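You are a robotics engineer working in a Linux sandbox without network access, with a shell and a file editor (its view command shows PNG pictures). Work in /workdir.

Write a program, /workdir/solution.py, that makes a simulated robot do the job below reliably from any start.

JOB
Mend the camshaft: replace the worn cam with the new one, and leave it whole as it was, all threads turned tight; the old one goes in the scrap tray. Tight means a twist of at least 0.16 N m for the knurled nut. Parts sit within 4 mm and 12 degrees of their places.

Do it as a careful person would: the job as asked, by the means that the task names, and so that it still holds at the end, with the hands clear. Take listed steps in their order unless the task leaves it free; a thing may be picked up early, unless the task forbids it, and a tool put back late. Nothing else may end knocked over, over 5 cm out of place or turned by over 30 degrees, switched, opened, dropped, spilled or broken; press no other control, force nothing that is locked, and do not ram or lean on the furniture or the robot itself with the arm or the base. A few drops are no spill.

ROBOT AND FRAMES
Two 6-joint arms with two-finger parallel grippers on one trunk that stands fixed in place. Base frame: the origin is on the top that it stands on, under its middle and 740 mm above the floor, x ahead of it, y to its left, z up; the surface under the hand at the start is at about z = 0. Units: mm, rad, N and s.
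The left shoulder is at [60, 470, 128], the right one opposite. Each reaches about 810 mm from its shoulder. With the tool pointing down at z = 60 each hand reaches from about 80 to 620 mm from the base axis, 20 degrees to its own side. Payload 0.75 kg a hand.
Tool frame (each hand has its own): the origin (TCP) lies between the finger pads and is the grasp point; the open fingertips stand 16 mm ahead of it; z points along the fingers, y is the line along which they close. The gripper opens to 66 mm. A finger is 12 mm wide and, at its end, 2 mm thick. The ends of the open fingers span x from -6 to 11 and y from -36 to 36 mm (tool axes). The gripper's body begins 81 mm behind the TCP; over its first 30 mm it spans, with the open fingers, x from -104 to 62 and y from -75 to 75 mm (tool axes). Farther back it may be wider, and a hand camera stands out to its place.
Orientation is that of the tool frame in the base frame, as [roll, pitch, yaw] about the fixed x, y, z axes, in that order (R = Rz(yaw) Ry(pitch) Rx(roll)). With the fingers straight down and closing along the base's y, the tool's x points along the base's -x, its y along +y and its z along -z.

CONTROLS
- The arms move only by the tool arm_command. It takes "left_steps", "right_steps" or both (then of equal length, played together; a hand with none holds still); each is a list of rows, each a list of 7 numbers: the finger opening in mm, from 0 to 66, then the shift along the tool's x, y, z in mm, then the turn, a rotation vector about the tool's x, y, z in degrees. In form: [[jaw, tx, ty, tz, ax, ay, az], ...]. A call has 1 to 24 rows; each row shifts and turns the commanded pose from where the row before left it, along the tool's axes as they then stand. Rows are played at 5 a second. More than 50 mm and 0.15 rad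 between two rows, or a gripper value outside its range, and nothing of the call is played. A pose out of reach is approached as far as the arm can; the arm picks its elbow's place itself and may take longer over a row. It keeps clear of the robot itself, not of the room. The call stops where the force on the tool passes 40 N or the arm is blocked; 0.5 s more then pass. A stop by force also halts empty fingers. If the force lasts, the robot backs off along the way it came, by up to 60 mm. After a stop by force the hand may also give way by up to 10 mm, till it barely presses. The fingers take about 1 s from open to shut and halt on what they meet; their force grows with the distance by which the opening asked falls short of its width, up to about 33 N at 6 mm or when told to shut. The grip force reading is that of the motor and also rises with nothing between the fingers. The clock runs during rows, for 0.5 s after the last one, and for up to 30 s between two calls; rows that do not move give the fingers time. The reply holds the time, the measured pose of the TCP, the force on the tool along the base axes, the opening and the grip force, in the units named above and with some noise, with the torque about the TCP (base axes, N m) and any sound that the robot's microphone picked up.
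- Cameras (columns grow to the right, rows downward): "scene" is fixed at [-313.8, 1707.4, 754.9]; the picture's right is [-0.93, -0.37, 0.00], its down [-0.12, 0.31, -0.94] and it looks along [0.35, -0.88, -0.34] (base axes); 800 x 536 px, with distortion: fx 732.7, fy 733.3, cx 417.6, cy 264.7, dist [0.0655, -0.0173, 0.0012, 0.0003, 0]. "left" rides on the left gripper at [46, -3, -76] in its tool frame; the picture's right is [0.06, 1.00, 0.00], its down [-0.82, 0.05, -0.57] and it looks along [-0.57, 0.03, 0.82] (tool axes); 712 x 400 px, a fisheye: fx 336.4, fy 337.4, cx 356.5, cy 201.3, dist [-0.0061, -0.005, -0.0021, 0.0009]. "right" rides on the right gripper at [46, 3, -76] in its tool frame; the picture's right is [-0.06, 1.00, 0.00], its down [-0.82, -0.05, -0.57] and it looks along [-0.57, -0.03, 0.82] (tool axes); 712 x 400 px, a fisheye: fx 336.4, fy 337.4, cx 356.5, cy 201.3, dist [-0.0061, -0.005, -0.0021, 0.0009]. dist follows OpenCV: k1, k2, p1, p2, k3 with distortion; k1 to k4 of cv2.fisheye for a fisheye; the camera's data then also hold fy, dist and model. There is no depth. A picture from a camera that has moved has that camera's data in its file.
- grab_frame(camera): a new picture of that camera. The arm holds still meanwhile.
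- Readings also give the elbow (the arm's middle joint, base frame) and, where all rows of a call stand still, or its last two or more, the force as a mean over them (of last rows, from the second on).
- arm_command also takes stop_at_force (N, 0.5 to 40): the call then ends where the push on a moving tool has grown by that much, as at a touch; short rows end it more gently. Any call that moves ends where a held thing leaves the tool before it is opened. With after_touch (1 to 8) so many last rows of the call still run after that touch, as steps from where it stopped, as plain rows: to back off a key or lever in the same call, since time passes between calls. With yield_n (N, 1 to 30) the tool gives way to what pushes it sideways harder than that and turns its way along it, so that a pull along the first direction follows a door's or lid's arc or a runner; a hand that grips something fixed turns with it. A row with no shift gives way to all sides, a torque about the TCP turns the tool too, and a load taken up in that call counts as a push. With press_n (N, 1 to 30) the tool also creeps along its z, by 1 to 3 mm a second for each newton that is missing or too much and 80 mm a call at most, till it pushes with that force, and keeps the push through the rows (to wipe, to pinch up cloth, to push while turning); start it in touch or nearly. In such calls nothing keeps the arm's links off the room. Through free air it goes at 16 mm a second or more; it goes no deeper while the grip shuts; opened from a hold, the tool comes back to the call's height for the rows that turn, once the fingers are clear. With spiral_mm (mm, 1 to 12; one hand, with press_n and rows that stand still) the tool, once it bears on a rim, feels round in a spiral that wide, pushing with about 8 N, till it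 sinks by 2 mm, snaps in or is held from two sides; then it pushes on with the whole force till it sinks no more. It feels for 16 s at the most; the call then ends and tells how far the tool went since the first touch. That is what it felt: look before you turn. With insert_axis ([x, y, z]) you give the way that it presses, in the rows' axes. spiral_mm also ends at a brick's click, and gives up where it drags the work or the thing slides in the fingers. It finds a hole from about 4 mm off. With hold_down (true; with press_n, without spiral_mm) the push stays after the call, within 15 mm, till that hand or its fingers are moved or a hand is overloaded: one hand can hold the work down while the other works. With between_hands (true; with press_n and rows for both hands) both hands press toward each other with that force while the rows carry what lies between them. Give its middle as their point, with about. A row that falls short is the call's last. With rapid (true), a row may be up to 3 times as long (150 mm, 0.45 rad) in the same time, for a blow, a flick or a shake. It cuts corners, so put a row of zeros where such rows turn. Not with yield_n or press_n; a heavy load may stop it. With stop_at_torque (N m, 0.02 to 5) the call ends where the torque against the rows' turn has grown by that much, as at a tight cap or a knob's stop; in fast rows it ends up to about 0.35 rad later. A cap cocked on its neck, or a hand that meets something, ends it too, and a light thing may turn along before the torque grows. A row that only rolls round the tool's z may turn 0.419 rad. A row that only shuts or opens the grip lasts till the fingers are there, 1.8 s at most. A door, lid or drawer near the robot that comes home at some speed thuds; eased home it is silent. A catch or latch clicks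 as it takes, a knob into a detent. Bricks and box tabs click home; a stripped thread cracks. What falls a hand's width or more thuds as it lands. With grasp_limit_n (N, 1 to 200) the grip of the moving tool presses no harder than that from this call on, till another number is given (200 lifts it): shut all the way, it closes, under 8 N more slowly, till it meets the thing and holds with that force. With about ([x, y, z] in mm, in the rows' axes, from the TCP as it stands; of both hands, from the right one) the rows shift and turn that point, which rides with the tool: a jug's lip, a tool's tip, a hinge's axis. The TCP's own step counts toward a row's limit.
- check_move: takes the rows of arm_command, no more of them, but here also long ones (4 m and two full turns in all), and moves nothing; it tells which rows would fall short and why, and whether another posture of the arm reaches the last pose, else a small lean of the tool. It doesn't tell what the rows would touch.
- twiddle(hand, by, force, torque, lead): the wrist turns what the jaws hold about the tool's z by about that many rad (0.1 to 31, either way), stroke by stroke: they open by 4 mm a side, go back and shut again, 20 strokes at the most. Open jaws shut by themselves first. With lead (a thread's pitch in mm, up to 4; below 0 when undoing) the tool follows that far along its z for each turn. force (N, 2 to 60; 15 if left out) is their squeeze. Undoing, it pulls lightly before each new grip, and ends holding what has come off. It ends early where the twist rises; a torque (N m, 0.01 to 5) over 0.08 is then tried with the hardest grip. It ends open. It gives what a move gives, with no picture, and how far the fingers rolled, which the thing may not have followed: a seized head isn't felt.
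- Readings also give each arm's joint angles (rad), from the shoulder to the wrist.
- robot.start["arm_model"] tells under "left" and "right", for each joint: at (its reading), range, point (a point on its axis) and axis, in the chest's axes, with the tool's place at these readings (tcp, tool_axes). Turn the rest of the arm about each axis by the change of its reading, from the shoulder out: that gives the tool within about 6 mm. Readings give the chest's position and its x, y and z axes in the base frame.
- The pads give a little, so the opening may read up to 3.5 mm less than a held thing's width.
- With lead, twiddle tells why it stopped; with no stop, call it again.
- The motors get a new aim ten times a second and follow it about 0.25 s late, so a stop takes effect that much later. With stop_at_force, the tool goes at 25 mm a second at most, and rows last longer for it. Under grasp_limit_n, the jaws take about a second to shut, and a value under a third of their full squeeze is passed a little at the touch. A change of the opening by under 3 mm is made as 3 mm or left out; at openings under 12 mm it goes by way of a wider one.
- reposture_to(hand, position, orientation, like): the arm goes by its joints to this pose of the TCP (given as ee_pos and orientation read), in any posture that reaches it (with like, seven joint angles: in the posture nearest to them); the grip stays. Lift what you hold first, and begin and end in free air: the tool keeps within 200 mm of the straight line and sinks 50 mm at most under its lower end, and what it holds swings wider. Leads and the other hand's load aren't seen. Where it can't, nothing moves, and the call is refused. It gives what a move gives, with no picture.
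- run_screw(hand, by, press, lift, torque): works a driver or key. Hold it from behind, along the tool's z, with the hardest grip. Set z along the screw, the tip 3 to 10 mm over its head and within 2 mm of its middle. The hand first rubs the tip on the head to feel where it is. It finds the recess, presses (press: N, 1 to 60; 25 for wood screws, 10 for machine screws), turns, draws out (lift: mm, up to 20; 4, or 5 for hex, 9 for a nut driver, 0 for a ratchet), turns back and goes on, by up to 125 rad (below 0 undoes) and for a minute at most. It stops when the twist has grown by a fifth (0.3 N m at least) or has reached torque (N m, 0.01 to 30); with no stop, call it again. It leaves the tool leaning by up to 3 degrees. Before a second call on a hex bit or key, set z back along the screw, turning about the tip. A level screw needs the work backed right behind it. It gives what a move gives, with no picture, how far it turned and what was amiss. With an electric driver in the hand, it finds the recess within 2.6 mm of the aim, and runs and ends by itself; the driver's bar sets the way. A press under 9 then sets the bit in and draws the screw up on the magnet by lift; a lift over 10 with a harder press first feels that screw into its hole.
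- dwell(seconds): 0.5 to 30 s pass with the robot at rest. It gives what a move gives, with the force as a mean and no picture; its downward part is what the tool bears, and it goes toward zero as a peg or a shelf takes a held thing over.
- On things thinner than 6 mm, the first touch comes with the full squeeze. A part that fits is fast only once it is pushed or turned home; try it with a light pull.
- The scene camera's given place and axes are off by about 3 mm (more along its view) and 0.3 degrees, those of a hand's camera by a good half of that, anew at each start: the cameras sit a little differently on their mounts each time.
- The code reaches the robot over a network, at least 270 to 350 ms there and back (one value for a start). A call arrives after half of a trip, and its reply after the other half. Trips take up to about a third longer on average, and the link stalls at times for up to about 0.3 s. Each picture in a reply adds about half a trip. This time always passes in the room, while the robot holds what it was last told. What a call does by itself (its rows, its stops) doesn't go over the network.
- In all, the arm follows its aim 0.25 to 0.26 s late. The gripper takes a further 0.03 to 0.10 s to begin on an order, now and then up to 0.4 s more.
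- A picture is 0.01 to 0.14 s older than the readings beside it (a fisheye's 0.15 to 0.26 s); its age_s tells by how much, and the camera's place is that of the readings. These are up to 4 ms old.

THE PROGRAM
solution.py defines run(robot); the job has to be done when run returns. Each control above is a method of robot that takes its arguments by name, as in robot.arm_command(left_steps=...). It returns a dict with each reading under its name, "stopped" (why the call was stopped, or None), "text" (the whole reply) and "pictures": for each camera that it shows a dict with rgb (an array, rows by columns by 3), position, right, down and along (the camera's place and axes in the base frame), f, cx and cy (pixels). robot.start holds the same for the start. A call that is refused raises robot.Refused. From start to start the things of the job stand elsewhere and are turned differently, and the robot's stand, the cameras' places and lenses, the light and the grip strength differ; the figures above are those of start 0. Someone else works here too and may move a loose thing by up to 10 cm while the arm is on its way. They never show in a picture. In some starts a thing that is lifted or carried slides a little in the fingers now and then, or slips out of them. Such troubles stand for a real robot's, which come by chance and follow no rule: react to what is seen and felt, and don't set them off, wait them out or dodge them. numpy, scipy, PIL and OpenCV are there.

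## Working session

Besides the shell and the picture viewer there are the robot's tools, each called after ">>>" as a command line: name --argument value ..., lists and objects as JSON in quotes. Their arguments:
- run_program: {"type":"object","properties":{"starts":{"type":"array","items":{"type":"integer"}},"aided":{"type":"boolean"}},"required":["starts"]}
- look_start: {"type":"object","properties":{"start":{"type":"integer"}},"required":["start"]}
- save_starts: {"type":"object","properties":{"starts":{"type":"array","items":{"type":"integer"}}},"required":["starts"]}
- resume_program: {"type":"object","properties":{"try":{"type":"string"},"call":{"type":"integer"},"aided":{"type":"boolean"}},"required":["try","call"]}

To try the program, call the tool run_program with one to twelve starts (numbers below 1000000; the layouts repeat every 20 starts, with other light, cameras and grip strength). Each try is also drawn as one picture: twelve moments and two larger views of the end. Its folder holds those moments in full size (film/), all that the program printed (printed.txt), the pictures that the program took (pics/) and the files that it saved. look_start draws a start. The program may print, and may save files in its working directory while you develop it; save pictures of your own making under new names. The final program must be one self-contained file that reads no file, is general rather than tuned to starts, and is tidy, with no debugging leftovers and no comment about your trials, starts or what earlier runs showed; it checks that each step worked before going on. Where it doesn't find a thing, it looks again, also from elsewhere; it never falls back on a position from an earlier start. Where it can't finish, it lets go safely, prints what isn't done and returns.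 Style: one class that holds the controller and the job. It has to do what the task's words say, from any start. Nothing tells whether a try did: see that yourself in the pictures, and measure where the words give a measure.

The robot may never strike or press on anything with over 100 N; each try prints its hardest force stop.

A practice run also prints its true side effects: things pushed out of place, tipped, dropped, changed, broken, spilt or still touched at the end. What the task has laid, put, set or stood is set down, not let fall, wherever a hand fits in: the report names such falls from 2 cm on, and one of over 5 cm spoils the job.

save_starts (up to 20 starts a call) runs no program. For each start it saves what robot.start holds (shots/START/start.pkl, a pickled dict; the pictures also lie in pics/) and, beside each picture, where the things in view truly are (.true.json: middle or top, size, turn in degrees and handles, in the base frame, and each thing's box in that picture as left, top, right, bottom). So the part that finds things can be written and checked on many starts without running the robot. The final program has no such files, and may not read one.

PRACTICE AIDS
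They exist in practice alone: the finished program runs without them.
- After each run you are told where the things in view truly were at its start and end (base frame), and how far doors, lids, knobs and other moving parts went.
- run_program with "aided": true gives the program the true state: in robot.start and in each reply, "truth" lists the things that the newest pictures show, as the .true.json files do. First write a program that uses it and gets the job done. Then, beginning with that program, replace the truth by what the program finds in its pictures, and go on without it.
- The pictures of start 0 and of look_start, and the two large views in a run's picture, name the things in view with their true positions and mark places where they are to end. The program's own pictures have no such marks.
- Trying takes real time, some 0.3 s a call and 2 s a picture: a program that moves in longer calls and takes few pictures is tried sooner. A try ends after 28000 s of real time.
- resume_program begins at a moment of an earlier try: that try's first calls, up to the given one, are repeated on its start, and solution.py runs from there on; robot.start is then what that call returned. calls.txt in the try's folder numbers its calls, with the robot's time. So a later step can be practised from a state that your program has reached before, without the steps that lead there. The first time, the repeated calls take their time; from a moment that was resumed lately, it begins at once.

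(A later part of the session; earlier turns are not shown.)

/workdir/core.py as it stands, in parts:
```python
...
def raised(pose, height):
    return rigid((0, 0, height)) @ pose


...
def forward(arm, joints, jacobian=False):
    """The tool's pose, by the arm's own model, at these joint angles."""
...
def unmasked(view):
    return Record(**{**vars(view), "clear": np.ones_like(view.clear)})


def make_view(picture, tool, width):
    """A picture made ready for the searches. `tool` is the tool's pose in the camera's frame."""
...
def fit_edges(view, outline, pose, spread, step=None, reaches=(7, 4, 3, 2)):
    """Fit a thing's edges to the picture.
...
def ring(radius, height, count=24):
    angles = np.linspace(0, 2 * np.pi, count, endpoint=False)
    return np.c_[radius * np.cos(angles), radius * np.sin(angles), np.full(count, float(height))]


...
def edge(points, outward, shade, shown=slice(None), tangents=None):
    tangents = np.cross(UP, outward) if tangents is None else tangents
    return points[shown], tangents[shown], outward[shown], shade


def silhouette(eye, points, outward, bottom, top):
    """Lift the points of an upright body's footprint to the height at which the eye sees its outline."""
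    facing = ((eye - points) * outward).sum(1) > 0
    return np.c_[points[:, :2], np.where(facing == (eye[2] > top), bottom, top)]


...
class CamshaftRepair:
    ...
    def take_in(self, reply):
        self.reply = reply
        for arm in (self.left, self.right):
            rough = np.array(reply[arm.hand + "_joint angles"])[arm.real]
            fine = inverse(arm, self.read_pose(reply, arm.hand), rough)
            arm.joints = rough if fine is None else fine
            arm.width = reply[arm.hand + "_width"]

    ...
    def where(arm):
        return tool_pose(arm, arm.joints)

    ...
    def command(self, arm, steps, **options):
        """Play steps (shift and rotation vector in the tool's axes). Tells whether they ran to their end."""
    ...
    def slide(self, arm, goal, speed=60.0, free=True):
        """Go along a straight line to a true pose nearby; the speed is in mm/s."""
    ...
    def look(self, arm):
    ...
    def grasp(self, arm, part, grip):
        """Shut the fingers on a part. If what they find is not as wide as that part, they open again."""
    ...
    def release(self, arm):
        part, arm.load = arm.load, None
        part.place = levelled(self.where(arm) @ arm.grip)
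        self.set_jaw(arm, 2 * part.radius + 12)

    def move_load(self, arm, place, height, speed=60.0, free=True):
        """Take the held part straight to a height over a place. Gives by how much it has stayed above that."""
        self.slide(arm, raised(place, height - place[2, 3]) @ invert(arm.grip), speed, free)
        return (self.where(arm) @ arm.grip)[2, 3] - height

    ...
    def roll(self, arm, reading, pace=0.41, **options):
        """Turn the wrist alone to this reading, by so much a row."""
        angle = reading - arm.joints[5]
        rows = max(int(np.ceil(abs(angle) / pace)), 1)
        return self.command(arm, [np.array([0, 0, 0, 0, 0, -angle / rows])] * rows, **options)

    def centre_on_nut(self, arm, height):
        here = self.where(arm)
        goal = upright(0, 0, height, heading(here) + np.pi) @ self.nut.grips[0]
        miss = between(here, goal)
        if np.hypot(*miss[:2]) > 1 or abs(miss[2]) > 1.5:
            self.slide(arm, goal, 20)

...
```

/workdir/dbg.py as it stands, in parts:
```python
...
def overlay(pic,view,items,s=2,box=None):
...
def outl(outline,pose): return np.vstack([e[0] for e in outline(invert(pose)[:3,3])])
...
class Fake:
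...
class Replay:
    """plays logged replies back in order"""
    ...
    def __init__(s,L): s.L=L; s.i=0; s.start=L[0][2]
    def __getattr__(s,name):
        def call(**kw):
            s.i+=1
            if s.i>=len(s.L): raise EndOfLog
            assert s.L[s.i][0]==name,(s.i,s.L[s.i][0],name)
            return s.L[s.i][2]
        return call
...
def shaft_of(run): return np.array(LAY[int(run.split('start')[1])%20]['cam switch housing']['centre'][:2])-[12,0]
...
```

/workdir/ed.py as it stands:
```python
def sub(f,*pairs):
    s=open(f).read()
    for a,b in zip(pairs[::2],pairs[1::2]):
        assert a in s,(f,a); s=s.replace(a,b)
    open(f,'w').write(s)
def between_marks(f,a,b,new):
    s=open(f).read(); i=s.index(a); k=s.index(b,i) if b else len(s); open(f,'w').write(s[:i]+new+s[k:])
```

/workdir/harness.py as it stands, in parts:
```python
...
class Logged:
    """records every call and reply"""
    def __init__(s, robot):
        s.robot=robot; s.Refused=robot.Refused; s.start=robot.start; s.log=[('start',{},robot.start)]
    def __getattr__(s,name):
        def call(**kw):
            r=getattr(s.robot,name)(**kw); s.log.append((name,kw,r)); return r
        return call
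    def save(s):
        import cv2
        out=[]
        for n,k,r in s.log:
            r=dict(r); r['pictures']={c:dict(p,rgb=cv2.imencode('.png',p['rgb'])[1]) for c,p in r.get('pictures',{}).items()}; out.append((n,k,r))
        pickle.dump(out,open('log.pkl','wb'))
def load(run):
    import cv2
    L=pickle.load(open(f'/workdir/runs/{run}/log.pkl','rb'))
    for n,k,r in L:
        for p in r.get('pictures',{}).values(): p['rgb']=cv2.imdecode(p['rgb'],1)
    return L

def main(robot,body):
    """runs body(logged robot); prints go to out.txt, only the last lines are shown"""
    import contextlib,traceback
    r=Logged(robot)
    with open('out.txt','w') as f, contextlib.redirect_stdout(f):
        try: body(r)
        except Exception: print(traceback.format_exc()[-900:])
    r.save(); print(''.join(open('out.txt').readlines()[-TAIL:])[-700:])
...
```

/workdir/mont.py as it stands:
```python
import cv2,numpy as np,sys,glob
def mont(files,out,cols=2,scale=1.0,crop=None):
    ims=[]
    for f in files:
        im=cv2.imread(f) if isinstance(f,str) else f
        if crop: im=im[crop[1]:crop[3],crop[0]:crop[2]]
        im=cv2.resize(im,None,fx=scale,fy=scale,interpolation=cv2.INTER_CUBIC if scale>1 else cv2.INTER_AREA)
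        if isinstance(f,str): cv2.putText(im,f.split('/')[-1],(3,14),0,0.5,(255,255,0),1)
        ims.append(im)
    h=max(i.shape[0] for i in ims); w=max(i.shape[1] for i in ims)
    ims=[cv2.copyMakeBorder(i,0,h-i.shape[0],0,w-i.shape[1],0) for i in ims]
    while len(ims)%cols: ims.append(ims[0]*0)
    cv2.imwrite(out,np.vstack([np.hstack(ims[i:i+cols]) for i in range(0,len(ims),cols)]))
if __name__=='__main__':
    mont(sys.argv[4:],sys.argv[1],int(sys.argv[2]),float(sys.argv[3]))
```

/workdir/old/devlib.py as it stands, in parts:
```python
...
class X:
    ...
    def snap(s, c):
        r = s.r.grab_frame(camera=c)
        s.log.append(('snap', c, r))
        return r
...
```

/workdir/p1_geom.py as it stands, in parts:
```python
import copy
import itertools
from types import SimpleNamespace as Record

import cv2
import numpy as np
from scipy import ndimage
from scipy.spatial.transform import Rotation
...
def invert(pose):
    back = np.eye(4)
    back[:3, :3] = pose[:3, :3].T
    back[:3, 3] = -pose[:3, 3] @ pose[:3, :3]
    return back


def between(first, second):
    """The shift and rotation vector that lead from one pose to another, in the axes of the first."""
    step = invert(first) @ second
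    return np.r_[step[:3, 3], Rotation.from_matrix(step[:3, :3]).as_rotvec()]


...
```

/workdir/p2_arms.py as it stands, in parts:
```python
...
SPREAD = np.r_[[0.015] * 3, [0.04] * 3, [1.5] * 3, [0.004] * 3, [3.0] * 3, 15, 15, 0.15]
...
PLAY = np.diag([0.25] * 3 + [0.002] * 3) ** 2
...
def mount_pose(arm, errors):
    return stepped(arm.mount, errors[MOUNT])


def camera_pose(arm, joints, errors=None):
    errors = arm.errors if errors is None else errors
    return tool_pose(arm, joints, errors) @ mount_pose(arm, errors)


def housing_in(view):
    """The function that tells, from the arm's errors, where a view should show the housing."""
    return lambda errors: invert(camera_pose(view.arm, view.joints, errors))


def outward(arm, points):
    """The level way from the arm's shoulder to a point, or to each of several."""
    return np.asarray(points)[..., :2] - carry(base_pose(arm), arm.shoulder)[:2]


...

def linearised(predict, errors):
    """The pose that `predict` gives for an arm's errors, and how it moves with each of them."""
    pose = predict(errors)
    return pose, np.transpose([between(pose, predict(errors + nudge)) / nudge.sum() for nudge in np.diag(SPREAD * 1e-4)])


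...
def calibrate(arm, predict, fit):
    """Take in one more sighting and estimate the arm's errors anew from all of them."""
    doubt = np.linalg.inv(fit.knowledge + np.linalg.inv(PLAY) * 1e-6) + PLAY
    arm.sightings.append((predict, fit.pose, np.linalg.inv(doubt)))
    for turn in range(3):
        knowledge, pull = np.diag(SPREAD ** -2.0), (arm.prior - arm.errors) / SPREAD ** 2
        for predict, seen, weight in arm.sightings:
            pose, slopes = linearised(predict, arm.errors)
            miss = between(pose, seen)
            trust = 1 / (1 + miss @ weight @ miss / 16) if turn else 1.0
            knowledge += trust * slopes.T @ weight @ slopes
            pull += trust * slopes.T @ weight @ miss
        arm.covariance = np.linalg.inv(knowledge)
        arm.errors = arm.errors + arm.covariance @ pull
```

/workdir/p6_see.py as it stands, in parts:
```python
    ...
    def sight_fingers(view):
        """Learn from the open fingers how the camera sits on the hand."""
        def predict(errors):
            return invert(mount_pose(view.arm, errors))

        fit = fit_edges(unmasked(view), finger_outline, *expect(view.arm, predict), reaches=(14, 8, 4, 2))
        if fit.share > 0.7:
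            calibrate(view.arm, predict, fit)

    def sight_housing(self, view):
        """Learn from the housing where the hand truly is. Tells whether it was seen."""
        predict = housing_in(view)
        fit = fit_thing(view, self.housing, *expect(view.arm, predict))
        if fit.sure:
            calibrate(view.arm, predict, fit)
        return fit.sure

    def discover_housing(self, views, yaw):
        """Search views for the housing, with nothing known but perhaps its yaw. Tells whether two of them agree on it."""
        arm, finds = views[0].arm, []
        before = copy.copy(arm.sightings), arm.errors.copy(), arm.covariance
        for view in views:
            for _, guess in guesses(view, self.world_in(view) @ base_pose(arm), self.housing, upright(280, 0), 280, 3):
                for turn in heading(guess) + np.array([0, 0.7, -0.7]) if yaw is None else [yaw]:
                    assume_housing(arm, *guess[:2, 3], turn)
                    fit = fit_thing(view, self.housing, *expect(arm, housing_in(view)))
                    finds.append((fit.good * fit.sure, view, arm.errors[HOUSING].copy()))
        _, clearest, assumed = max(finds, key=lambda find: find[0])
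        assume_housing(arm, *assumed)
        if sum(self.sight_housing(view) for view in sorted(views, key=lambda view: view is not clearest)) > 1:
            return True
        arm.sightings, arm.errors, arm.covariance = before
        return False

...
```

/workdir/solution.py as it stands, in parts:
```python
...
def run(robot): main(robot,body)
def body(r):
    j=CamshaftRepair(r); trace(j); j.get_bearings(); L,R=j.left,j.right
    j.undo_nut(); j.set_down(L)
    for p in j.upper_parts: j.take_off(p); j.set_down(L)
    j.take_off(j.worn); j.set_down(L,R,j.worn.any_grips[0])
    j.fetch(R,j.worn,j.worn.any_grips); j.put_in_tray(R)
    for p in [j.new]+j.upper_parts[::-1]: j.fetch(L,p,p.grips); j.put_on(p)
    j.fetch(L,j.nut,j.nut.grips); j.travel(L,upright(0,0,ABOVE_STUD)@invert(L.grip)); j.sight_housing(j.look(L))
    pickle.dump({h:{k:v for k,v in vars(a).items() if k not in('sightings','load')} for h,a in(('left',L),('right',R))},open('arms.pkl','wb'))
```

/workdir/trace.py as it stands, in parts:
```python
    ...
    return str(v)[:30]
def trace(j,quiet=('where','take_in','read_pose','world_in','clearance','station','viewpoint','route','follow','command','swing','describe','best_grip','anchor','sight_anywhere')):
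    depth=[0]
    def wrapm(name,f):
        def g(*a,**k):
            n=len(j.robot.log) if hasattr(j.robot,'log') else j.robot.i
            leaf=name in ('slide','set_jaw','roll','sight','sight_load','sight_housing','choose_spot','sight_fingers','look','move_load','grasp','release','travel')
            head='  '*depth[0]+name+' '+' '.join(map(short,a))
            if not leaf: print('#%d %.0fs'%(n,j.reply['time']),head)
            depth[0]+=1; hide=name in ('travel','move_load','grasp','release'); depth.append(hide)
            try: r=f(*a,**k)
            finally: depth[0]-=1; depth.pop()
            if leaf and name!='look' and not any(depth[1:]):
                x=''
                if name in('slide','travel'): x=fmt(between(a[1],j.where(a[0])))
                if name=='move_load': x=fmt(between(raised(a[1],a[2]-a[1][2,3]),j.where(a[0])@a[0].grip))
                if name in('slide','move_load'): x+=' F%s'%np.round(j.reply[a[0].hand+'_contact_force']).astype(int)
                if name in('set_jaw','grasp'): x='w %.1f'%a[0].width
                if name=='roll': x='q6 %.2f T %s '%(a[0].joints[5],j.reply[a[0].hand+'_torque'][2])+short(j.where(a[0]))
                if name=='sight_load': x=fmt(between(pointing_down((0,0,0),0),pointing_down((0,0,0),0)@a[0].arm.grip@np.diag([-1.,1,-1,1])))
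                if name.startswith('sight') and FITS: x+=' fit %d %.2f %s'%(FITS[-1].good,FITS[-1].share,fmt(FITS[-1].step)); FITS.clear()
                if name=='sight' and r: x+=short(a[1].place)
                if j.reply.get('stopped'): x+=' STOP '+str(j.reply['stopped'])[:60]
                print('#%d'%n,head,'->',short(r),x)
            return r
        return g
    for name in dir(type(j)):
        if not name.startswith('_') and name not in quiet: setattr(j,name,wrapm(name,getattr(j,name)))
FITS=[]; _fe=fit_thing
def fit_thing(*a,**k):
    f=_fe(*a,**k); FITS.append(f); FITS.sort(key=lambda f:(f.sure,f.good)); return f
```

```bash
cd /workdir && for s in 25 28; do grep '^#' runs/017_start$s/out.txt | tail -7 | cut -c1-150; done; python3 -c "
from harness import *
for s in (25,28):
  L=load('017_start%d'%s)
  for i in range(len(L)-5,len(L)):
    n,k,r=L[i]; print(i,n,len(k.get('left_steps',[])),r.get('time'),r.get('left_ee_pos'),r.get('left_width'),r['stopped'],[(x,r[x]) for x in r if x not in L[5][2] and 'allow' not in x])
"; sed -n '/put_in_tray/,$p' runs/017_start20/out.txt | cut -c1-140 | head -75
```

```text
#83   grasp left yellow cam (-2 1 17.5 150) -> True w 44.9
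#84   move_load left (0 0 143.0 -120) 190.0 50 False -> -0.5 [ 0.1  0.3 -0.5][ 0.1 -0.  -0.3] F[-5 11 -5]
#85 190s set_down left
#85   choose_spot left None None -> (-105 270 0.0 150) 
#85   travel left (-104 268 117.5 -60) -> None [0.2 0.5 1.1][-0.1 -0.2  0.3]
#87     sight_load view -> None [ 1.8  0.1 15.9][ -0.7  -0.3 144. ] fit 64 0.74 [-0.2  0.   1.6][0.3 0.4 6. ]
#87 193s   lay left (-105 270 0.0 150)
#98 205s   reach_down_shaft upper spacer
#98     travel left (-23 0 217.5 0) -> None [-0.5 -0.1  0.9][-0.1 -0.2  0. ]
#100     sight_housing view -> True  fit 123 0.85 [-0.3 -0.3  0.5][-0.1  0.  -0.1]
#100     slide left (2 0 207.5 0) -> True [0.1 0.2 0.8][ 0.1 -0.1 -0.1] F[ 1 -1  3]
#101     slide left (2 0 164.5 0) 100 -> True [ 0.6 -0.3  0.9][0.  0.1 0.1] F[0 0 3]
#102     slide left (2 0 150.5 0) 40 False -> True [ 0.3 -0.2  0.1][-0.1 -0.   0.1] F[0 0 3]
#103   grasp left upper spacer (2 0 17.5 0) -> True w 30.8
84 arm_command 7 189.5 [246.2, -10.3, 206.1] 44.9 None []
85 arm_command 14 193.4 [144.2, 257.9, 116.1] 44.9 None []
86 grab_frame 0 None None None None [('taken', '')]
87 arm_command 6 196.4 [143.1, 258.1, 38.3] 0.0 stopped in row 5 (left hand): the held thing left the tool; the commanded pose is now the measured one [('stopped in row 5 (left hand)', 'the held thing left the tool; the commanded pose is now the measured one')]
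88 reposture_to 0 197.5 [143.0, 258.2, 38.3] 0.0 None []
101 arm_command 4 212.3 [142.4, 39.2, 166.8] 41.9 None []
102 arm_command 4 213.9 [142.7, 39.2, 153.6] 41.9 None []
103 arm_command 1 215.1 [142.8, 39.1, 153.2] 30.8 None [('left_mean force', [-0.67, 3.13, 2.36]), ('right_mean force', [0.19, 0.23, 0.05])]
104 arm_command 8 218.1 [143.1, 40.0, 210.3] 0.0 stopped in row 8 (left hand): the held thing left the tool; the commanded pose is now the measured one [('stopped in row 8 (left hand)', 'the held thing left the tool; the commanded pose is now the measured one')]
105 reposture_to 0 219.2 [143.0, 40.9, 210.3] 0.0 None []
#163 323s put_in_tray right
#163 323s   search scrap tray
#163     travel right (44 -105 230.0 44) -> None [-1.  -0.5  2.2][0.2 0.1 0.1]
#166       sight_load view -> None [ 0.5 -0.  17.4][-0.2  0.3 25.5] fit 59 0.70 [1.4 0.6 0.1][ 0.2  0.4 -0.5]
#166     sight views scrap tray (170 -220 0.0 0) 140 -> False  fit 35 0.40 [-0.  -0.9 -5.8][ 0.3  0.  -2.1]
#166     travel right (282 -348 230.0 44) -> None [ 1.5  1.  -5.6][ 0.1 -0.5 -0.2]
#168       sight_load view -> None [ 0.3 -0.1 17.7][-0.4 -0.1 25.4] fit 61 0.72 [ 0.2  0.  -0.2][ 0.3 -0.3  0.1]
#168     sight views scrap tray (170 -220 0.0 0) 140 -> False  fit 34 0.42 [2.  0.8 0. ][0.  0.1 3.6]
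#168     travel right (6 -264 230.0 102) -> None [ 0.8  0.1 -0.4][ 0.1 -0.1  0.1]
#170       sight_load view -> None [ 0.4 -0.1 17.6][-0.5  0.1 25.3] fit 60 0.71 [-0.1 -0.   0.1][0.  0.1 0.1]
#170     sight views scrap tray (170 -220 0.0 0) 140 -> False  fit 46 0.55 [  0.1   4.2 -10.5][ 0.2  0.  -2.3]
#170     travel right (198 -52 230.0 -13) -> None [ 0.9 -0.2  0.7][-28.9 -12.4   0.2]
#172       sight_load view -> None [ 0.2 -0.1 17.7][-0.3 -0.1 25.4] fit 58 0.69 [ 0.2  0.  -0.2][-0.1 -0.2 -0. ]
#172     sight views scrap tray (170 -220 0.0 0) 140 -> True  fit 41 0.91 [-3.4 11.4 -3.5][ -0.  -0. -20.](167 -208 -3.5 -20)
#172   travel right (166 -208 91.7 75) -> None [ 0.2 -0.8  0.6][-0.   0.2  0.1]
#173 345s   lay right (167 -208 4.0 50)
#173     move_load right (167 -208 4.0 50) 16.0 120 -> -1.9 [-1.   1.  -1.9][0.2 0.2 0.1] F[1 0 2]
#174     move_load right (167 -208 4.0 50) 3.0 40 False -> -0.2 [-0.9  1.2 -0.2][0.2 0.2 0.1] F[1 1 2]
#175     release right -> None 
#176     slide right (165 -209 65.1 75) 100 -> True [ 0.7 -0.3  0.1][ 0.   0.3 -0. ] F[ 1  1 -5]
#177 351s fetch left new cam arr
#177 351s   pick right new cam (2 1 17.5 25)
#177     travel right (-36 -240 98.2 79) -> None [-2.1  0.6 -1.5][-0.1  0.  -0. ]
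#179     sight views new cam (-33 -223 0.7 54) 30 -> True  fit 74 0.91 [-1.1  0.  -0.2][ 0.1  0.1 -0. ](-32 -224 0.5 54)
#179     slide right (-31 -222 37.0 79) 120 -> True [0.2 0.1 0.3][-0.1  0.2  0.1] F[0 1 3]
#180     slide right (-31 -222 18.0 79) 50 -> True [1.1 0.5 0.6][-0.2  0.2 -0.1] F[1 1 2]
#181     grasp right new cam (2 1 17.5 25) -> True w 44.8
#182     slide right (-31 -222 58.0 79) -> True [-1.8 -0.3  0.5][ 0.1 -0.2 -0.1] F[ 0  0 -5]
#183 362s   set_down right left (2 1 17.5 30)
#183     choose_spot right left (2 1 17.5 30) -> (-90 -120 0.0 -150) 
#183     travel right (-91 -122 117.5 -125) -> None [-0.8 -0.4  0.5][0.2 0.  0.3]
#185       sight_load view -> None [ 0.9 -0.1 18.2][-0.2 -0.3 25.5] fit 59 0.69 [ 1.   0.4 -0.7][ 0.2 -0.2 -0.5]
#185 367s     lay right (-90 -120 0.0 -150)
#185       move_load right (-90 -120 0.0 -150) 12.0 120 -> -1.5 [ 0.3  2.  -1.5][ 0.1 -0.2  0. ] F[0 2 1]
#186       move_load right (-90 -120 0.0 -150) -1.0 40 False -> 0.0 [-0.2  0.2  0. ][-0.1  0.   0. ] F[1 0 3]
#187       release right -> None 
#188       slide right (-91 -121 60.5 -124) 100 -> True [-0.1 -0.2 -2.3][ 0.   0.1 -0.3] F[ 0  1 -6]
#189 374s   pick left new cam (2 1 17.5 30)
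#189 374s       retire right
#189     travel left (-81 -104 96.5 -120) -> None [-1.   1.6 -2.6][-0.2 -0.1 -0.1]
#194     sight views new cam (-90 -120 -1.0 -150) 30 -> True  fit 70 0.88 [-1.  -1.3  0.9][-0.1  0.1  0.7](-90 -118 -0.1 -149)
#194     slide left (-91 -120 36.4 -119) 120 -> True [-0.  -1.1  0.3][-0.1 -0.1  0.3] F[ 0 -1  2]
#195     slide left (-91 -120 17.4 -119) 50 -> True [ 0.8 -0.8 -0.7][-0.1  0.   0.1] F[ 0 -2  2]
#196     grasp left new cam (2 1 17.5 30) -> True w 44.8
#197     slide left (-91 -120 57.4 -119) -> True [ 1.2 -0.5  3.7][ 0.4  0.5 -0.2] F[ 0 -1 -5]
#198 396s put_on new cam
#198   travel left (2 -1 207.5 -30) -> None [0.3 0.7 1. ][-0.1 -0.2 -0.3]
#202     sight_load view -> None [ 0.3 -0.1 18.6][-0.2 -0.7 31.1] fit 58 0.70 [ 1.5  0.8 -1.1][ 0.4 -0.6 -1.1]
#202   sight_housing view -> True  fit 60 0.88 [0.  0.2 0.1][-0.1 -0.   0.1]
#202   move_load left (0 0 101.4 -60) 176.4 -> 0.3 [-0.9 -0.5  0.3][-0.  -0.3  0.1] F[ 0 -2  3]
#203   move_load left (0 0 101.4 -60) 161.0 40 -> 0.9 [ 0.3 -0.5  0.9][ 0.  -0.2  0.1] F[ 0 -1  3]
#204   move_load left (0 0 101.4 -60) 146.0 30 False -> 2.1 [0.2 0.7 2.1][-0.1 -0.3  0.2] F[ 1 -1  3]
#205   move_load left (0 0 101.4 -60) 100.4 40 False -> 2.2 [0.7 0.5 2.2][ 0.  -0.3  0.1] F[ 2 -1  4]
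#206   release left -> None 
#207   slide left (0 -1 209.5 -29) 100 -> True [1.8 1.8 0.9][-0.  -0.1 -0.2] F[ 1 -2 -4]
#208 415s fetch left lower spacer arr
#208 415s   pick left lower spacer (2 0 17.5 0)
#208     travel left (-173 -1 96.4 60) -> None [-1.4 -0.6 -1.7][ 0.1 -0.2 -0. ]
#212     sight views lower spacer (-164 15 -1.1 60) 30 -> True  fit 89 0.99 [-0.5  0.4 -1.5][-0.  -0.1  0. ](-165 15 -2.5 60)
#212     slide left (-164 16 33.0 60) 120 -> True [ 0.5 -0.6 -0.3][ 0.2 -0.1 -0.1] F[ 0 -2  3]
#213     slide left (-164 16 15.0 60) 50 -> True [ 0.4 -0.6 -1.2][ 0.2 -0.1  0. ] F[0 0 2]
#214     grasp left lower spacer (2 0 17.5 0) -> True w 30.8
#215     slide left (-164 16 55.0 60) -> True [ 0.9 -0.6 -0.1][ 0.1  0.  -0.2] F[ 0 -1 -6]
#216 430s put_on lower spacer
#216   travel left (2 0 207.5 0) -> None [-0.5 -0.6 -0.3][ 0.  -0.1 -0.1]
#220     sight_load view -> None [-0.1 -0.1 17.7][ 0.2 -0.8  0.1] fit 59 0.66 [ 2.1 -0.1 -0.2][-0.2 -0.8 -0.1]
#220   sight_housing view -> True  fit 88 0.95 [-0.1  0.2  0.2][-0. -0.  0.]
#220   move_load left (0 0 112.2 0) 176.4 -> -0.3 [ 0.6 -0.1 -0.3][-0.  -0.3  0. ] F[ 2 -3  3]
#221   move_load left (0 0 112.2 0) 161.0 40 -> 0.5 [-0.   0.7  0.5][-0.  -0.2  0. ] F[1 0 3]
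#222   move_load left (0 0 112.2 0) 146.0 30 False -> 0.5 [1.3 0.5 0.5][-0.1 -0.4  0.1] F[ 2 -2  3]
#223   move_load left (0 0 112.2 0) 111.2 40 False -> 1.4 [1.4 0.3 1.4][-0.3 -0.3 -0.1] F[ 0 -1  3]
#224   release left -> None 
#225   slide left (0 -0 207.6 0) 100 -> True [-0.8 -0.   1.5][-0.1  0.1 -0.2] F[ 0 -1 -5]
#226 448s fetch left green cam arr
#226 448s   pick left green cam (-2 -1 17.5 -150)
```

```bash
cd /workdir && python3 - <<'E'
from ed import *
between_marks('p2_arms.py','def housing_in(','def outward(','')
between_marks('p2_arms.py','def linearised(',None,'''def foresee(arm, joints):
    """Where the arm's camera should see the housing at these joint readings (with none: its own tool).

    Gives that pose and how it moves with each of the arm's errors.
    """
    pose, *nudged = [invert(mount_pose(arm, errors) if joints is None else camera_pose(arm, joints, errors))
                     for errors in (arm.errors, *(arm.errors + np.diag(SPREAD * 1e-4)))]
    return pose, np.transpose([between(pose, other) for other in nudged]) / (SPREAD * 1e-4)


def expect(arm, joints=None):
    """The foreseen pose and its covariance."""
    pose, slopes = foresee(arm, joints)
    return pose, slopes @ arm.covariance @ slopes.T + PLAY


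def calibrate(arm, fit, joints=None):
    """Take in one more sighting and estimate the arm's errors anew from all of them."""
    doubt = np.linalg.inv(fit.knowledge + np.linalg.inv(PLAY) * 1e-6) + PLAY
    arm.sightings = arm.sightings + [(joints, fit.pose, np.linalg.inv(doubt))]
    for turn in range(3):
        knowledge, pull = np.diag(SPREAD ** -2.0), (arm.prior - arm.errors) / SPREAD ** 2
        for joints, seen, weight in arm.sightings:
            pose, slopes = foresee(arm, joints)
            miss = between(pose, seen)
            trust = 1 / (1 + miss @ weight @ miss / 16) if turn else 1.0
            knowledge += trust * slopes.T @ weight @ slopes
            pull += trust * slopes.T @ weight @ miss
        arm.covariance = np.linalg.inv(knowledge)
        arm.errors = arm.errors + arm.covariance @ pull
''')
sub('p6_see.py','''        def predict(errors):
            return invert(mount_pose(view.arm, errors))

''','','*expect(view.arm, predict), reaches','*expect(view.arm), reaches','''            calibrate(view.arm, predict, fit)

    def sight_housing''','''            calibrate(view.arm, fit)

    def sight_housing''','''        predict = housing_in(view)
        fit = fit_thing(view, self.housing, *expect(view.arm, predict))
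        if fit.sure:
            calibrate(view.arm, predict, fit)''','''        fit = fit_thing(view, self.housing, *expect(view.arm, view.joints))
        if fit.sure:
            calibrate(view.arm, fit, view.joints)''','*expect(arm, housing_in(view))','*expect(arm, view.joints)','copy.copy(arm.sightings)','arm.sightings')
sub('p1_geom.py','import copy\n','')
open('harness.py','a').write('''

KEEP=('prior','errors','covariance','sightings','sag','friction','aim','jaw','grip','joints','width')
def snapshot(j):
    import copy
    return dict(arms=[dict({k:copy.copy(getattr(a,k)) for k in KEEP},load=a.load and a.load.name) for a in (j.left,j.right)],
                places=[t.place for t in j.things],busy=j.busy and j.busy.hand,bare=j.bare,room=j.room)
def restore(cls,robot,run,call):
    """a controller in the state that it had after this call of an earlier run"""
    now=robot.start; robot.start=load(run)[0][2]; j=cls(robot); robot.start=now
    s=pickle.load(open(f'/workdir/runs/{run}/states.pkl','rb'))[call]
    for a,d in zip((j.left,j.right),s['arms']):
        vars(a).update(d); a.load=next((t for t in j.things if getattr(t,'name',0)==d['load']),None) if d['load'] else None
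    for t,p in zip(j.things,s['places']): t.place=p
    j.busy=s['busy'] and getattr(j,s['busy']); j.bare,j.room=s['bare'],s['room']
    if 'left_ee_pos' in now: j.take_in(now)
    else: j.reply=dict(time=0)
    return j
''')
sub('harness.py',"            r=getattr(s.robot,name)(**kw)","            s.snap(); r=getattr(s.robot,name)(**kw)","    def __getattr__(s,name):","    def snap(s):\n        if s.job: s.states[len(s.log)-1]=snapshot(s.job)\n    def __getattr__(s,name):",
"s.robot=robot;","s.job=None; s.states={}; s.robot=robot;","        import cv2\n        out=[]","        import cv2\n        s.snap(); pickle.dump(s.states,open('states.pkl','wb'))\n        out=[]")
sub('trace.py',"    depth=[0]\n","    depth=[0]; j.robot.job=j\n")
E
python3 build.py; cat > t3.py <<'E'
# replays a logged run with the present code and writes its states
from dbg import *
from harness import *
import sys
run=sys.argv[1]; R=Logged(Replay(load(run))); src=open(f'runs/{run}/solution.py').read()
def tr(j): R.job=j
ns=dict(vars(core),trace=tr,pickle=pickle); exec(src[src.index('def body'):].split('    pickle.dump')[0],ns)
try: ns['body'](R)
except Exception as e: print(repr(e))
R.snap(); pickle.dump(R.states,open(f'runs/{run}/states.pkl','wb')); print(max(R.states))
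E
time python3 t3.py 017_start20; tail -3 runs/017_start20/calls.txt;  sed -n '/put_on green/,$p' runs/017_start20/out.txt | cut -c1-140 | grep "sight\|False"
```

```text
284
282 551.1 s arm_command
283 553.9 s arm_command
284 554.2 s grab_frame
#237     sight_load view -> None [ 0.7  0.  16.3][   1.7    0.3 -149.7] fit 72 0.83 [-1.1 -0.7  1.2][-0.1  1.2 -0.3]
#237   sight_housing view -> True  fit 58 0.88 [0.1 0.1 0.3][-0.   0.   0.1]
#239   move_load left (0 0 122.4 120) 146.0 30 False -> 0.6 [-0.1 -0.3  0.6][-0.1  0.   0.1] F[ 1 -1  4]
#240   move_load left (0 0 122.4 120) 121.4 40 False -> 1.5 [-0.  -0.4  1.5][-0.1  0.   0.1] F[0 0 3]
#246     sight views upper spacer (-225 150 -1.3 -60) 30 -> True  fit 78 0.87 [ 0.7  1.5 -0.8][-0.1  0.2  0. ](-225 152 -2.1 -60)
#253     sight_load view -> None [ 1.1 -0.  18.1][ 0.  -0.5  0. ] fit 57 0.63 [ 0.9 -0.  -0.6][-0.  -0.5 -0. ]
#253   sight_housing view -> True  fit 80 0.86 [-0.1 -0.1  0.2][-0. -0.  0.]
#255   move_load left (0 0 133.0 0) 146.0 30 False -> 0.2 [ 1.4 -0.   0.2][-0.  -0.1  0.1] F[ 0 -1  4]
#256   move_load left (0 0 133.0 0) 132.0 40 False -> 0.8 [1.5 0.6 0.8][-0.2 -0.3  0. ] F[ 1 -1  3]
#262     sight views yellow cam (-150 105 0.5 120) 30 -> True  fit 73 0.87 [-0.8  1.3 -1.4][-0.  -0.  -3.5](-150 104 -0.9 122)
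#269     sight_load view -> None [ 2.4 -0.1 16.7][ -2.1  -0.3 153.9] fit 64 0.72 [ 0.4 -0.1  0.8][ 0.6  1.4 -3.9]
#269   sight_housing view -> True  fit 53 0.90 [ 0.1 -0.1  0.2][ 0.   0.  -0.1]
#271   move_load left (0 0 143.0 -120) 146.0 30 False -> -0.5 [-0.8 -0.  -0.5][-0.   0.1 -0.1] F[1 0 3]
#272   move_load left (0 0 143.0 -120) 142.0 40 False -> 0.7 [-0.4  0.6  0.7][ 0.2 -0.1 -0. ] F[ 2 -1  6]
#278     sight views nut (-74 164 -0.1 -60) 30 -> True  fit 64 0.89 [ 2.5  0.9 -0.4][-0.1 -0.   0. ](-74 165 -0.5 -60)
#285   sight_load view -> None [-0.6 -0.1 19.1][-0.2  1.2  0.2] fit 51 0.71 [ 0.6 -0.1  1.4][ 0.2  1.2 -0.2]
#285 sight_housing view -> True  fit 91 0.93 [-0.1  0.2  0. ][ 0. -0.  0.]
real	0m22.447s
user	0m21.504s
sys	0m0.610s
```

```bash
cd /workdir && cat > solution.py <<'E'
for f in ('core','harness','trace'): exec(open('/workdir/%s.py'%f).read())
def run(robot): main(robot,body)
TAIL=1
def nut(j):
    t=[t for t in j.reply.get('truth',[]) if 'nut' in t['name']]
    return [(t['centre'],t['yaw'],{k:v for k,v in t.items() if k not in('centre','yaw','size','name','box','boxes')}) for t in t]
def extra(j): return {k:v for k,v in j.reply.items() if k in('heard','left_mean force') or 'stopped' in k and v}
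def body(r):
    j=restore(CamshaftRepair,r,'017_start20',284); trace(j,only=()); L=j.left
    j.take_in(r.dwell(seconds=0.5)); j.sight_housing(j.look(L))
    j.move_load(L,np.eye(4),STUD_TOP+5); print(j.move_load(L,np.eye(4),NUT_START-1,30,False),nut(j))
    j.release(L); print(nut(j)); h=NUT_START
    for i in range(6):
        j.roll(L,STROKE/2); j.centre_on_nut(L,h); j.grasp(L,j.nut,None)
        j.command(L,[np.array([0,0,2/14,0,0,STROKE/14])]*14); print('stroke',i,j.where(L)[:3,3],j.reply['left_torque'],j.reply['left_contact_force'],nut(j),extra(j))
        h-=1.11; j.release(L)
    j.roll(L,STROKE/2); j.centre_on_nut(L,h); j.grasp(L,j.nut,None)
    j.command(L,[np.array([0,0,1/10,0,0,0.4])]*10); print('last',nut(j),j.reply['left_torque'])
    j.release(L); j.roll(L,STROKE/2); j.centre_on_nut(L,h-1); j.grasp(L,j.nut,None)
    for i in range(36):
        j.command(L,[np.array([0,0,0,0,0,0.075])]*2); T=j.reply['left_torque']
        print('%d %.3f lag %.3f T %s'%(len(r.log)-1,L.joints[5],between(forward(L,L.joints),L.aim)[5],T[2]),L.width,[n[:2] for n in nut(j)],extra(j))
        if 'heard' in j.reply: break
    j.release(L); j.slide(L,raised(j.where(L),40))
E
python3 - <<'E'
from ed import *
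sub('/workdir/trace.py',"def trace(j,quiet=","def trace(j,only=None,quiet=","and name not in quiet:","and name not in quiet and (only is None or name in only):")
E
```

```text
(no output)
```

>>> resume_program --try "017_start20" --call 284 --aided true

```text
start 20: the program ran to its end; ended at 571 s after 10 calls; force stops 0; side effects: none; picture: runs/018_start20/film.png
truly, at the start (base frame, mm): blue cam middle [241.0, 90.0, 65.0], turned -90.0 degrees; white cam middle [247.0, 94.0, 86.0], turned 150.0 degrees; new cam middle [215.0, -130.0, 6.0], turned 144.0 degrees; green cam middle [243.0, 94.0, 128.0], turned -150.0 degrees; yellow cam middle [243.0, 87.0, 149.0], turned -30.0 degrees; knurled nut middle [245.0, 90.0, 165.0], turned -90.0 degrees; worn cam middle [247.0, 87.0, 107.0], turned 30.0 degrees; scrap tray top [415.0, -130.0, 4.0], turned -110.0 degrees; cam switch housing middle [257.0, 90.0, 85.0], turned -90.0 degrees; scrap tray middle [415.0, -130.0, 18.0], turned -110.0 degrees; timing chart middle [409.0, 460.0, 133.0], turned -108.0 degrees
truly, at the end (base frame, mm): blue cam middle [241.0, 90.0, 65.0], turned -90.0 degrees; white cam middle [247.0, 94.0, 86.0], turned 150.0 degrees; new cam middle [247.0, 86.0, 107.0], turned 31.0 degrees; green cam middle [243.0, 94.0, 128.0], turned -149.0 degrees; yellow cam middle [243.0, 87.0, 149.0], turned -29.0 degrees; knurled nut middle [340.0, -130.0, 17.0], turned -12.0 degrees; worn cam middle [412.0, -116.0, 10.0], turned 144.0 degrees; scrap tray top [417.0, -130.0, 4.0], turned -109.0 degrees; cam switch housing middle [257.0, 90.0, 85.0], turned -90.0 degrees; scrap tray middle [417.0, -130.0, 18.0], turned -109.0 degrees; timing chart middle [409.0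, 460.0, 133.0], turned -108.0 degrees
```

```bash
cd /workdir && cat runs/018_start20/out.txt | cut -c1-250; python3 -c "
from harness import *
L=load('018_start20')
for i in range(1,len(L)):
    n,k,r=L[i]; print(i,n,len(k.get('left_steps',[])),r.get('time'),r.get('left_ee_pos'),r.get('left_width'),r.get('left_contact_force'),r['stopped'],r.get('heard'),[(t['centre'],t['size']) for t in r.get('truth',[]) if 'nut' in t['name']])
"
```

```text
6.742585863065415 [([243.0, 92.0, 179.0], -149.0, {'tilt': 3, 'foot_top_z': [169.0, 189.0]})]
[([228.0, 97.0, 171.0], -129.0, {'tilt': 93, 'foot_top_z': [147.0, 195.0]})]
stroke 0 [  1.5  -0.3 183.1] [0.0, -0.04, -0.03] [-2.2, 6.6, -1.9] [([340.0, -130.0, 17.0], -12.0, {'tilt': 90, 'foot_top_z': [-6.0, 40.0]})] {}
Traceback (most recent call last):
  File "<string>", line 31, in main
  File "solution.py", line 16, in body
    h-=1.11; j.release(L)
             ~~~~~~~~~^^^
  File "<string>", line 1034, in release
AttributeError: 'NoneType' object has no attribute 'place' and no __dict__ for setting new attributes

1 dwell 0 556.0 [246.4, 97.1, 211.0] 33.3 [-3.3, 6.9, -3.5] None None [([245.0, 92.0, 201.0], [34.0, 34.0, 17.0])]
2 grab_frame 0 None None None None None None [([245.0, 91.0, 201.0], [34.0, 34.0, 17.0])]
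3 arm_command 3 558.1 [245.1, 97.8, 197.5] 33.3 [5.1, -8.9, 1.3] None None [([244.0, 92.0, 188.0], [34.0, 34.0, 17.0])]
4 arm_command 5 559.9 [244.5, 98.3, 188.5] 33.3 [-0.2, 1.8, 17.8] None None [([243.0, 92.0, 179.0], [34.0, 34.0, 17.0])]
5 arm_command 1 561.1 [243.7, 97.1, 180.3] 46.2 [0.1, -0.7, 2.1] None None [([228.0, 97.0, 171.0], [34.0, 34.0, 17.0])]
6 arm_command 4 562.7 [243.4, 96.9, 176.3] 46.2 [-2.5, 6.2, -3.1] None thud [([150.0, -27.0, 18.0], [34.0, 34.0, 17.0])]
7 arm_command 4 564.4 [247.0, 95.4, 184.2] 46.2 [-3.8, 5.0, -2.5] None None [([340.0, -130.0, 17.0], [34.0, 34.0, 17.0])]
8 arm_command 1 566.0 [246.6, 95.3, 184.5] 7.3 [-3.7, 7.6, 0.7] None None [([340.0, -130.0, 17.0], [34.0, 34.0, 17.0])]
9 arm_command 1 567.6 [246.7, 95.2, 184.5] 65.8 [-2.9, 5.7, -1.7] None None [([340.0, -130.0, 17.0], [34.0, 34.0, 17.0])]
10 arm_command 14 571.2 [247.8, 95.4, 183.2] 65.8 [-2.2, 6.6, -1.9] None None [([340.0, -130.0, 17.0], [34.0, 34.0, 17.0])]
```

View /workdir/runs/018_start20/film.png

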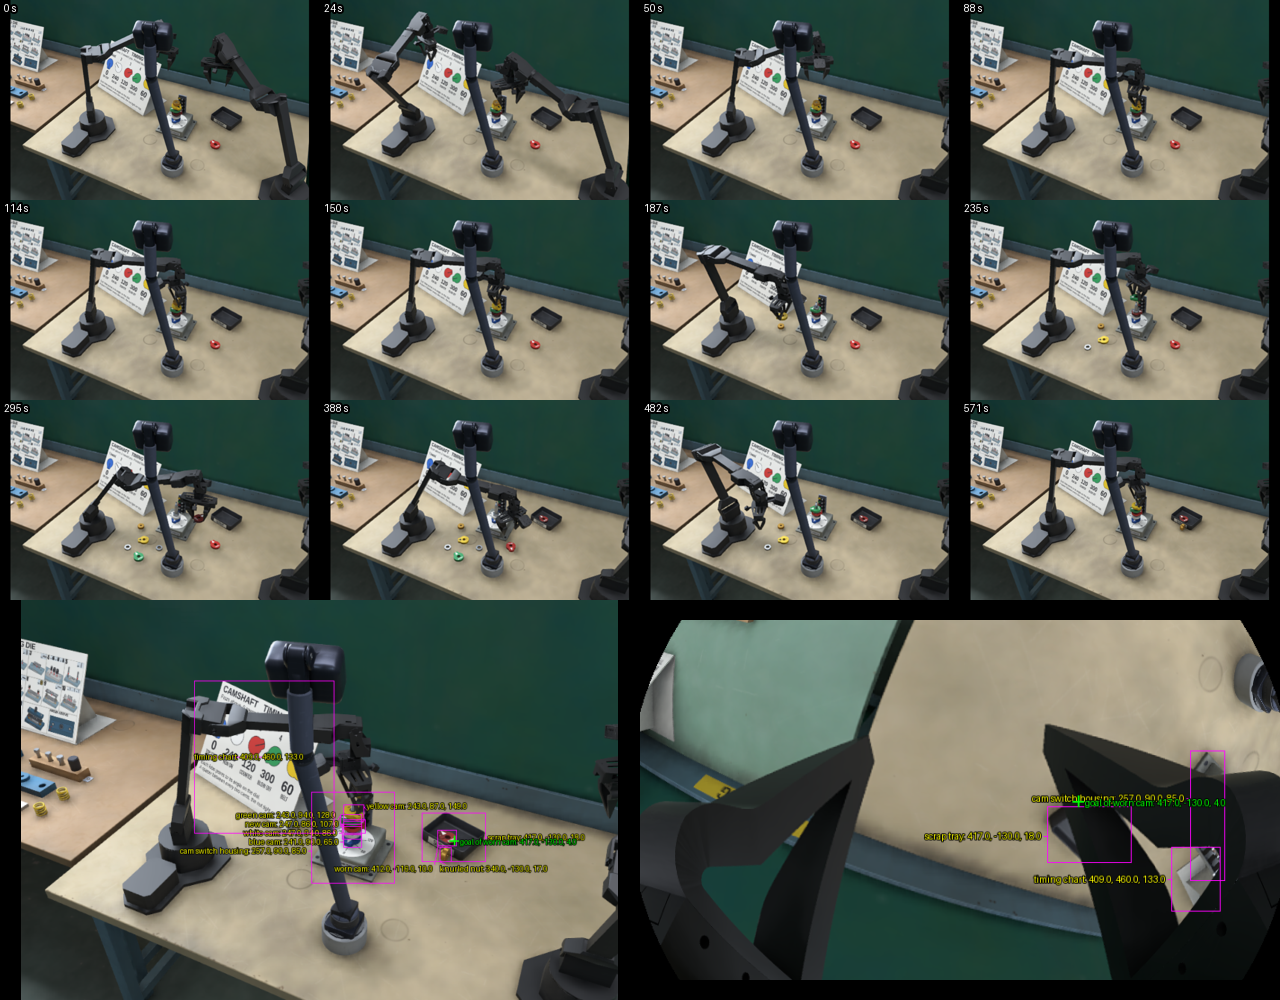

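```bash
cd /workdir && cat > t2.py <<'E'
from dbg import *
from harness import *
L=load('018_start20'); S=pickle.load(open('runs/018_start20/states.pkl','rb')); j=restore(CamshaftRepair,Fake(L[0][2]),'017_start20',284); a=j.left
for i in (1,2,3,4):
    vars(a).update(S[i]['arms'][0]); T=[t for t in L[i][2]['truth'] if 'nut' in t['name']][0]
    e=j.where(a)@a.grip; print(i,'tcp',j.where(a)[:3,3],'nut est',e[:3,3],np.degrees(e[:2,2]),'true',np.array(T['centre'])-[245,90,8.5],T.get('tilt'))
pic=L[2][2]['pictures']['left']; vars(a).update(S[2]['arms'][0]); tool=invert(mount_pose(a,a.errors)); view=make_view(pic,tool,33)
p=tool@a.grip; w=invert(camera_pose(a,a.joints))
im=overlay(pic,unmasked(view),[(p,outl(j.nut.outline,p),(0,255,0)),(p,ring(4.2,17,30),(255,0,0)),(p,ring(5,17,30),(255,0,255)),(w,outl(housing_outline,w),(0,0,255))],s=4)
cv2.imwrite('v/a.png',im[250:1250,850:2000])
E
python3 t2.py
```

```text
1 tcp [  0.09   1.4  210.89] nut est [  0.71   1.31 191.78] [ 1.29 -0.23] true [  0.    2.  192.5] 0
2 tcp [  0.11   1.37 210.88] nut est [  0.66   1.26 191.77] [ 2.22 -0.46] true [  0.    1.  192.5] 0
3 tcp [ -1.25   1.93 197.73] nut est [  0.06   1.72 178.65] [-0.05 -0.1 ] true [ -1.    2.  179.5] 2
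4 tcp [ -1.88   2.41 188.81] nut est [ -0.44   2.05 169.74] [-0.41  0.35] true [ -2.    2.  170.5] 3
```

View /workdir/v/a.png

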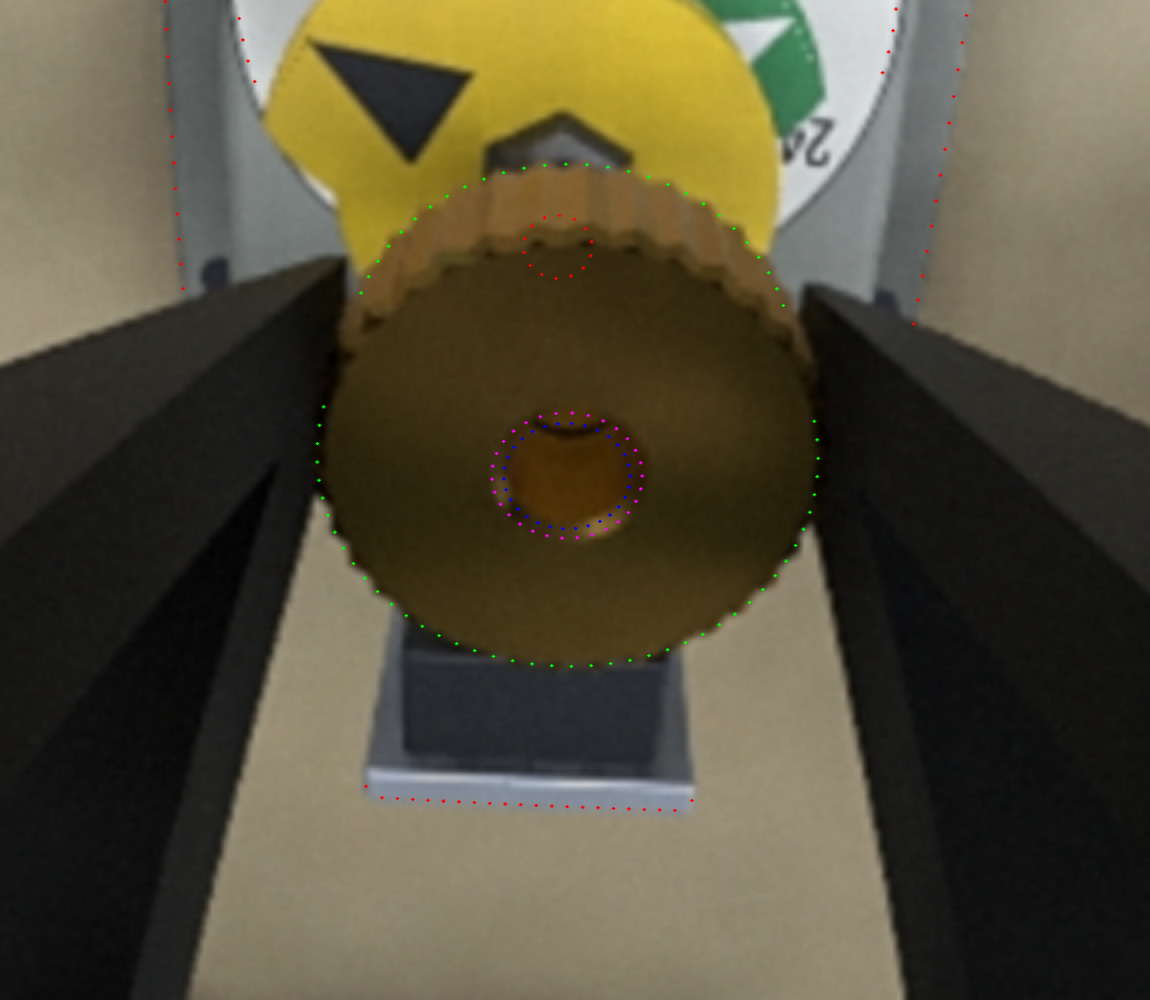

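```bash
cd /workdir && for r in 017_start25 017_start28; do python3 t3.py $r; done; cat > t2.py <<'E'
from dbg import *
from harness import *
cases=[]
for run in ('017_start20','017_start25','017_start28'):
    L=load(run); S=pickle.load(open(f'runs/{run}/states.pkl','rb')); j=CamshaftRepair(Fake(L[0][2])); sh=shaft_of(run)
    for i,(n,k,r) in enumerate(L):
        if n=='grab_frame' and i>30 and S[i-1]['arms'][0]['load']=='nut':
            a=Record(**{**vars(j.left),**S[i-1]['arms'][0]}); T=[t for t in r['truth'] if 'nut' in t['name']][0]
            view=unmasked(make_view(r['pictures']['left'],invert(mount_pose(a,a.errors)),33)); cases.append((a,view,np.array(T['centre'])-[*sh,8.5],T.get('tilt')))
for R,neck,top,bore in ((16.75,3,17,0),(16.75,4,17,0),(16.75,3,16.3,0),(16.75,2,17,0),(16.75,3,17,5.2),(16.75,3,16.3,5.2),(16.75,4,16.3,5.2),(16.9,3.5,16.3,5.2)):
    def outline(eye): return [edge(silhouette(eye, ring(R, 0, 72), ring(1, 0, 72), neck, top), ring(1, 0, 72), "any")]+([edge(ring(bore,17,20),-ring(1,0,20),'any')] if bore else [])
    j.nut.outline=outline; out=[]
    for a,view,true,tilt in cases:
        m=mount_pose(a,a.errors); g=invert(j.nut.grips[0])
        fit=fit_edges(view,outline,invert(m)@g,np.diag([3,1.5,2.5,0.002,0.002,0.1])**2); e=j.where(a)@m@fit.pose
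        free=fit_edges(view,outline,invert(m)@g,np.diag([3,1.5,2.5,0.002,0.1,0.1])**2)
        out.append(np.r_[(e[:3,3]-true)@j.where(a)[:3,:3],fit.share,np.degrees(free.step[4])])
    print(R,neck,top,bore,np.mean(out,0),np.std(out,0))
print([c[3] for c in cases],[np.degrees(j.where(c[0])[:2,2]) for c in cases])
E
python3 t2.py
```

```text
Dropped()
88
Dropped()
105
16.75 3 17 0 [-0.35 -0.2   0.11  0.61  3.75] [0.37 0.23 0.56 0.04 1.05]
16.75 4 17 0 [ 0.15 -0.2  -0.41  0.58  2.83] [0.4  0.27 0.5  0.03 1.  ]
16.75 3 16.3 0 [-0.04 -0.2  -0.86  0.58  3.34] [0.4  0.25 0.53 0.03 1.19]
16.75 2 17 0 [-0.79 -0.12  0.54  0.61  4.3 ] [0.38 0.22 0.56 0.02 0.69]
16.75 3 17 5.2 [-0.34 -0.03 -0.02  0.6   1.71] [0.41 0.28 0.54 0.01 0.44]
16.75 3 16.3 5.2 [-0.1  -0.06 -0.66  0.58  0.08] [0.37 0.23 0.41 0.04 0.36]
16.75 4 16.3 5.2 [ 0.47  0.01 -1.48  0.6   0.33] [0.44 0.32 0.47 0.03 0.61]
16.9 3.5 16.3 5.2 [-0.11 -0.03 -0.55  0.62  0.47] [0.43 0.24 0.44 0.05 0.37]
[1, 0, 0, 0] [array([ 0.27, -0.16]), array([-0.05,  0.05]), array([0.01, 0.17]), array([0.14, 0.02])]
```

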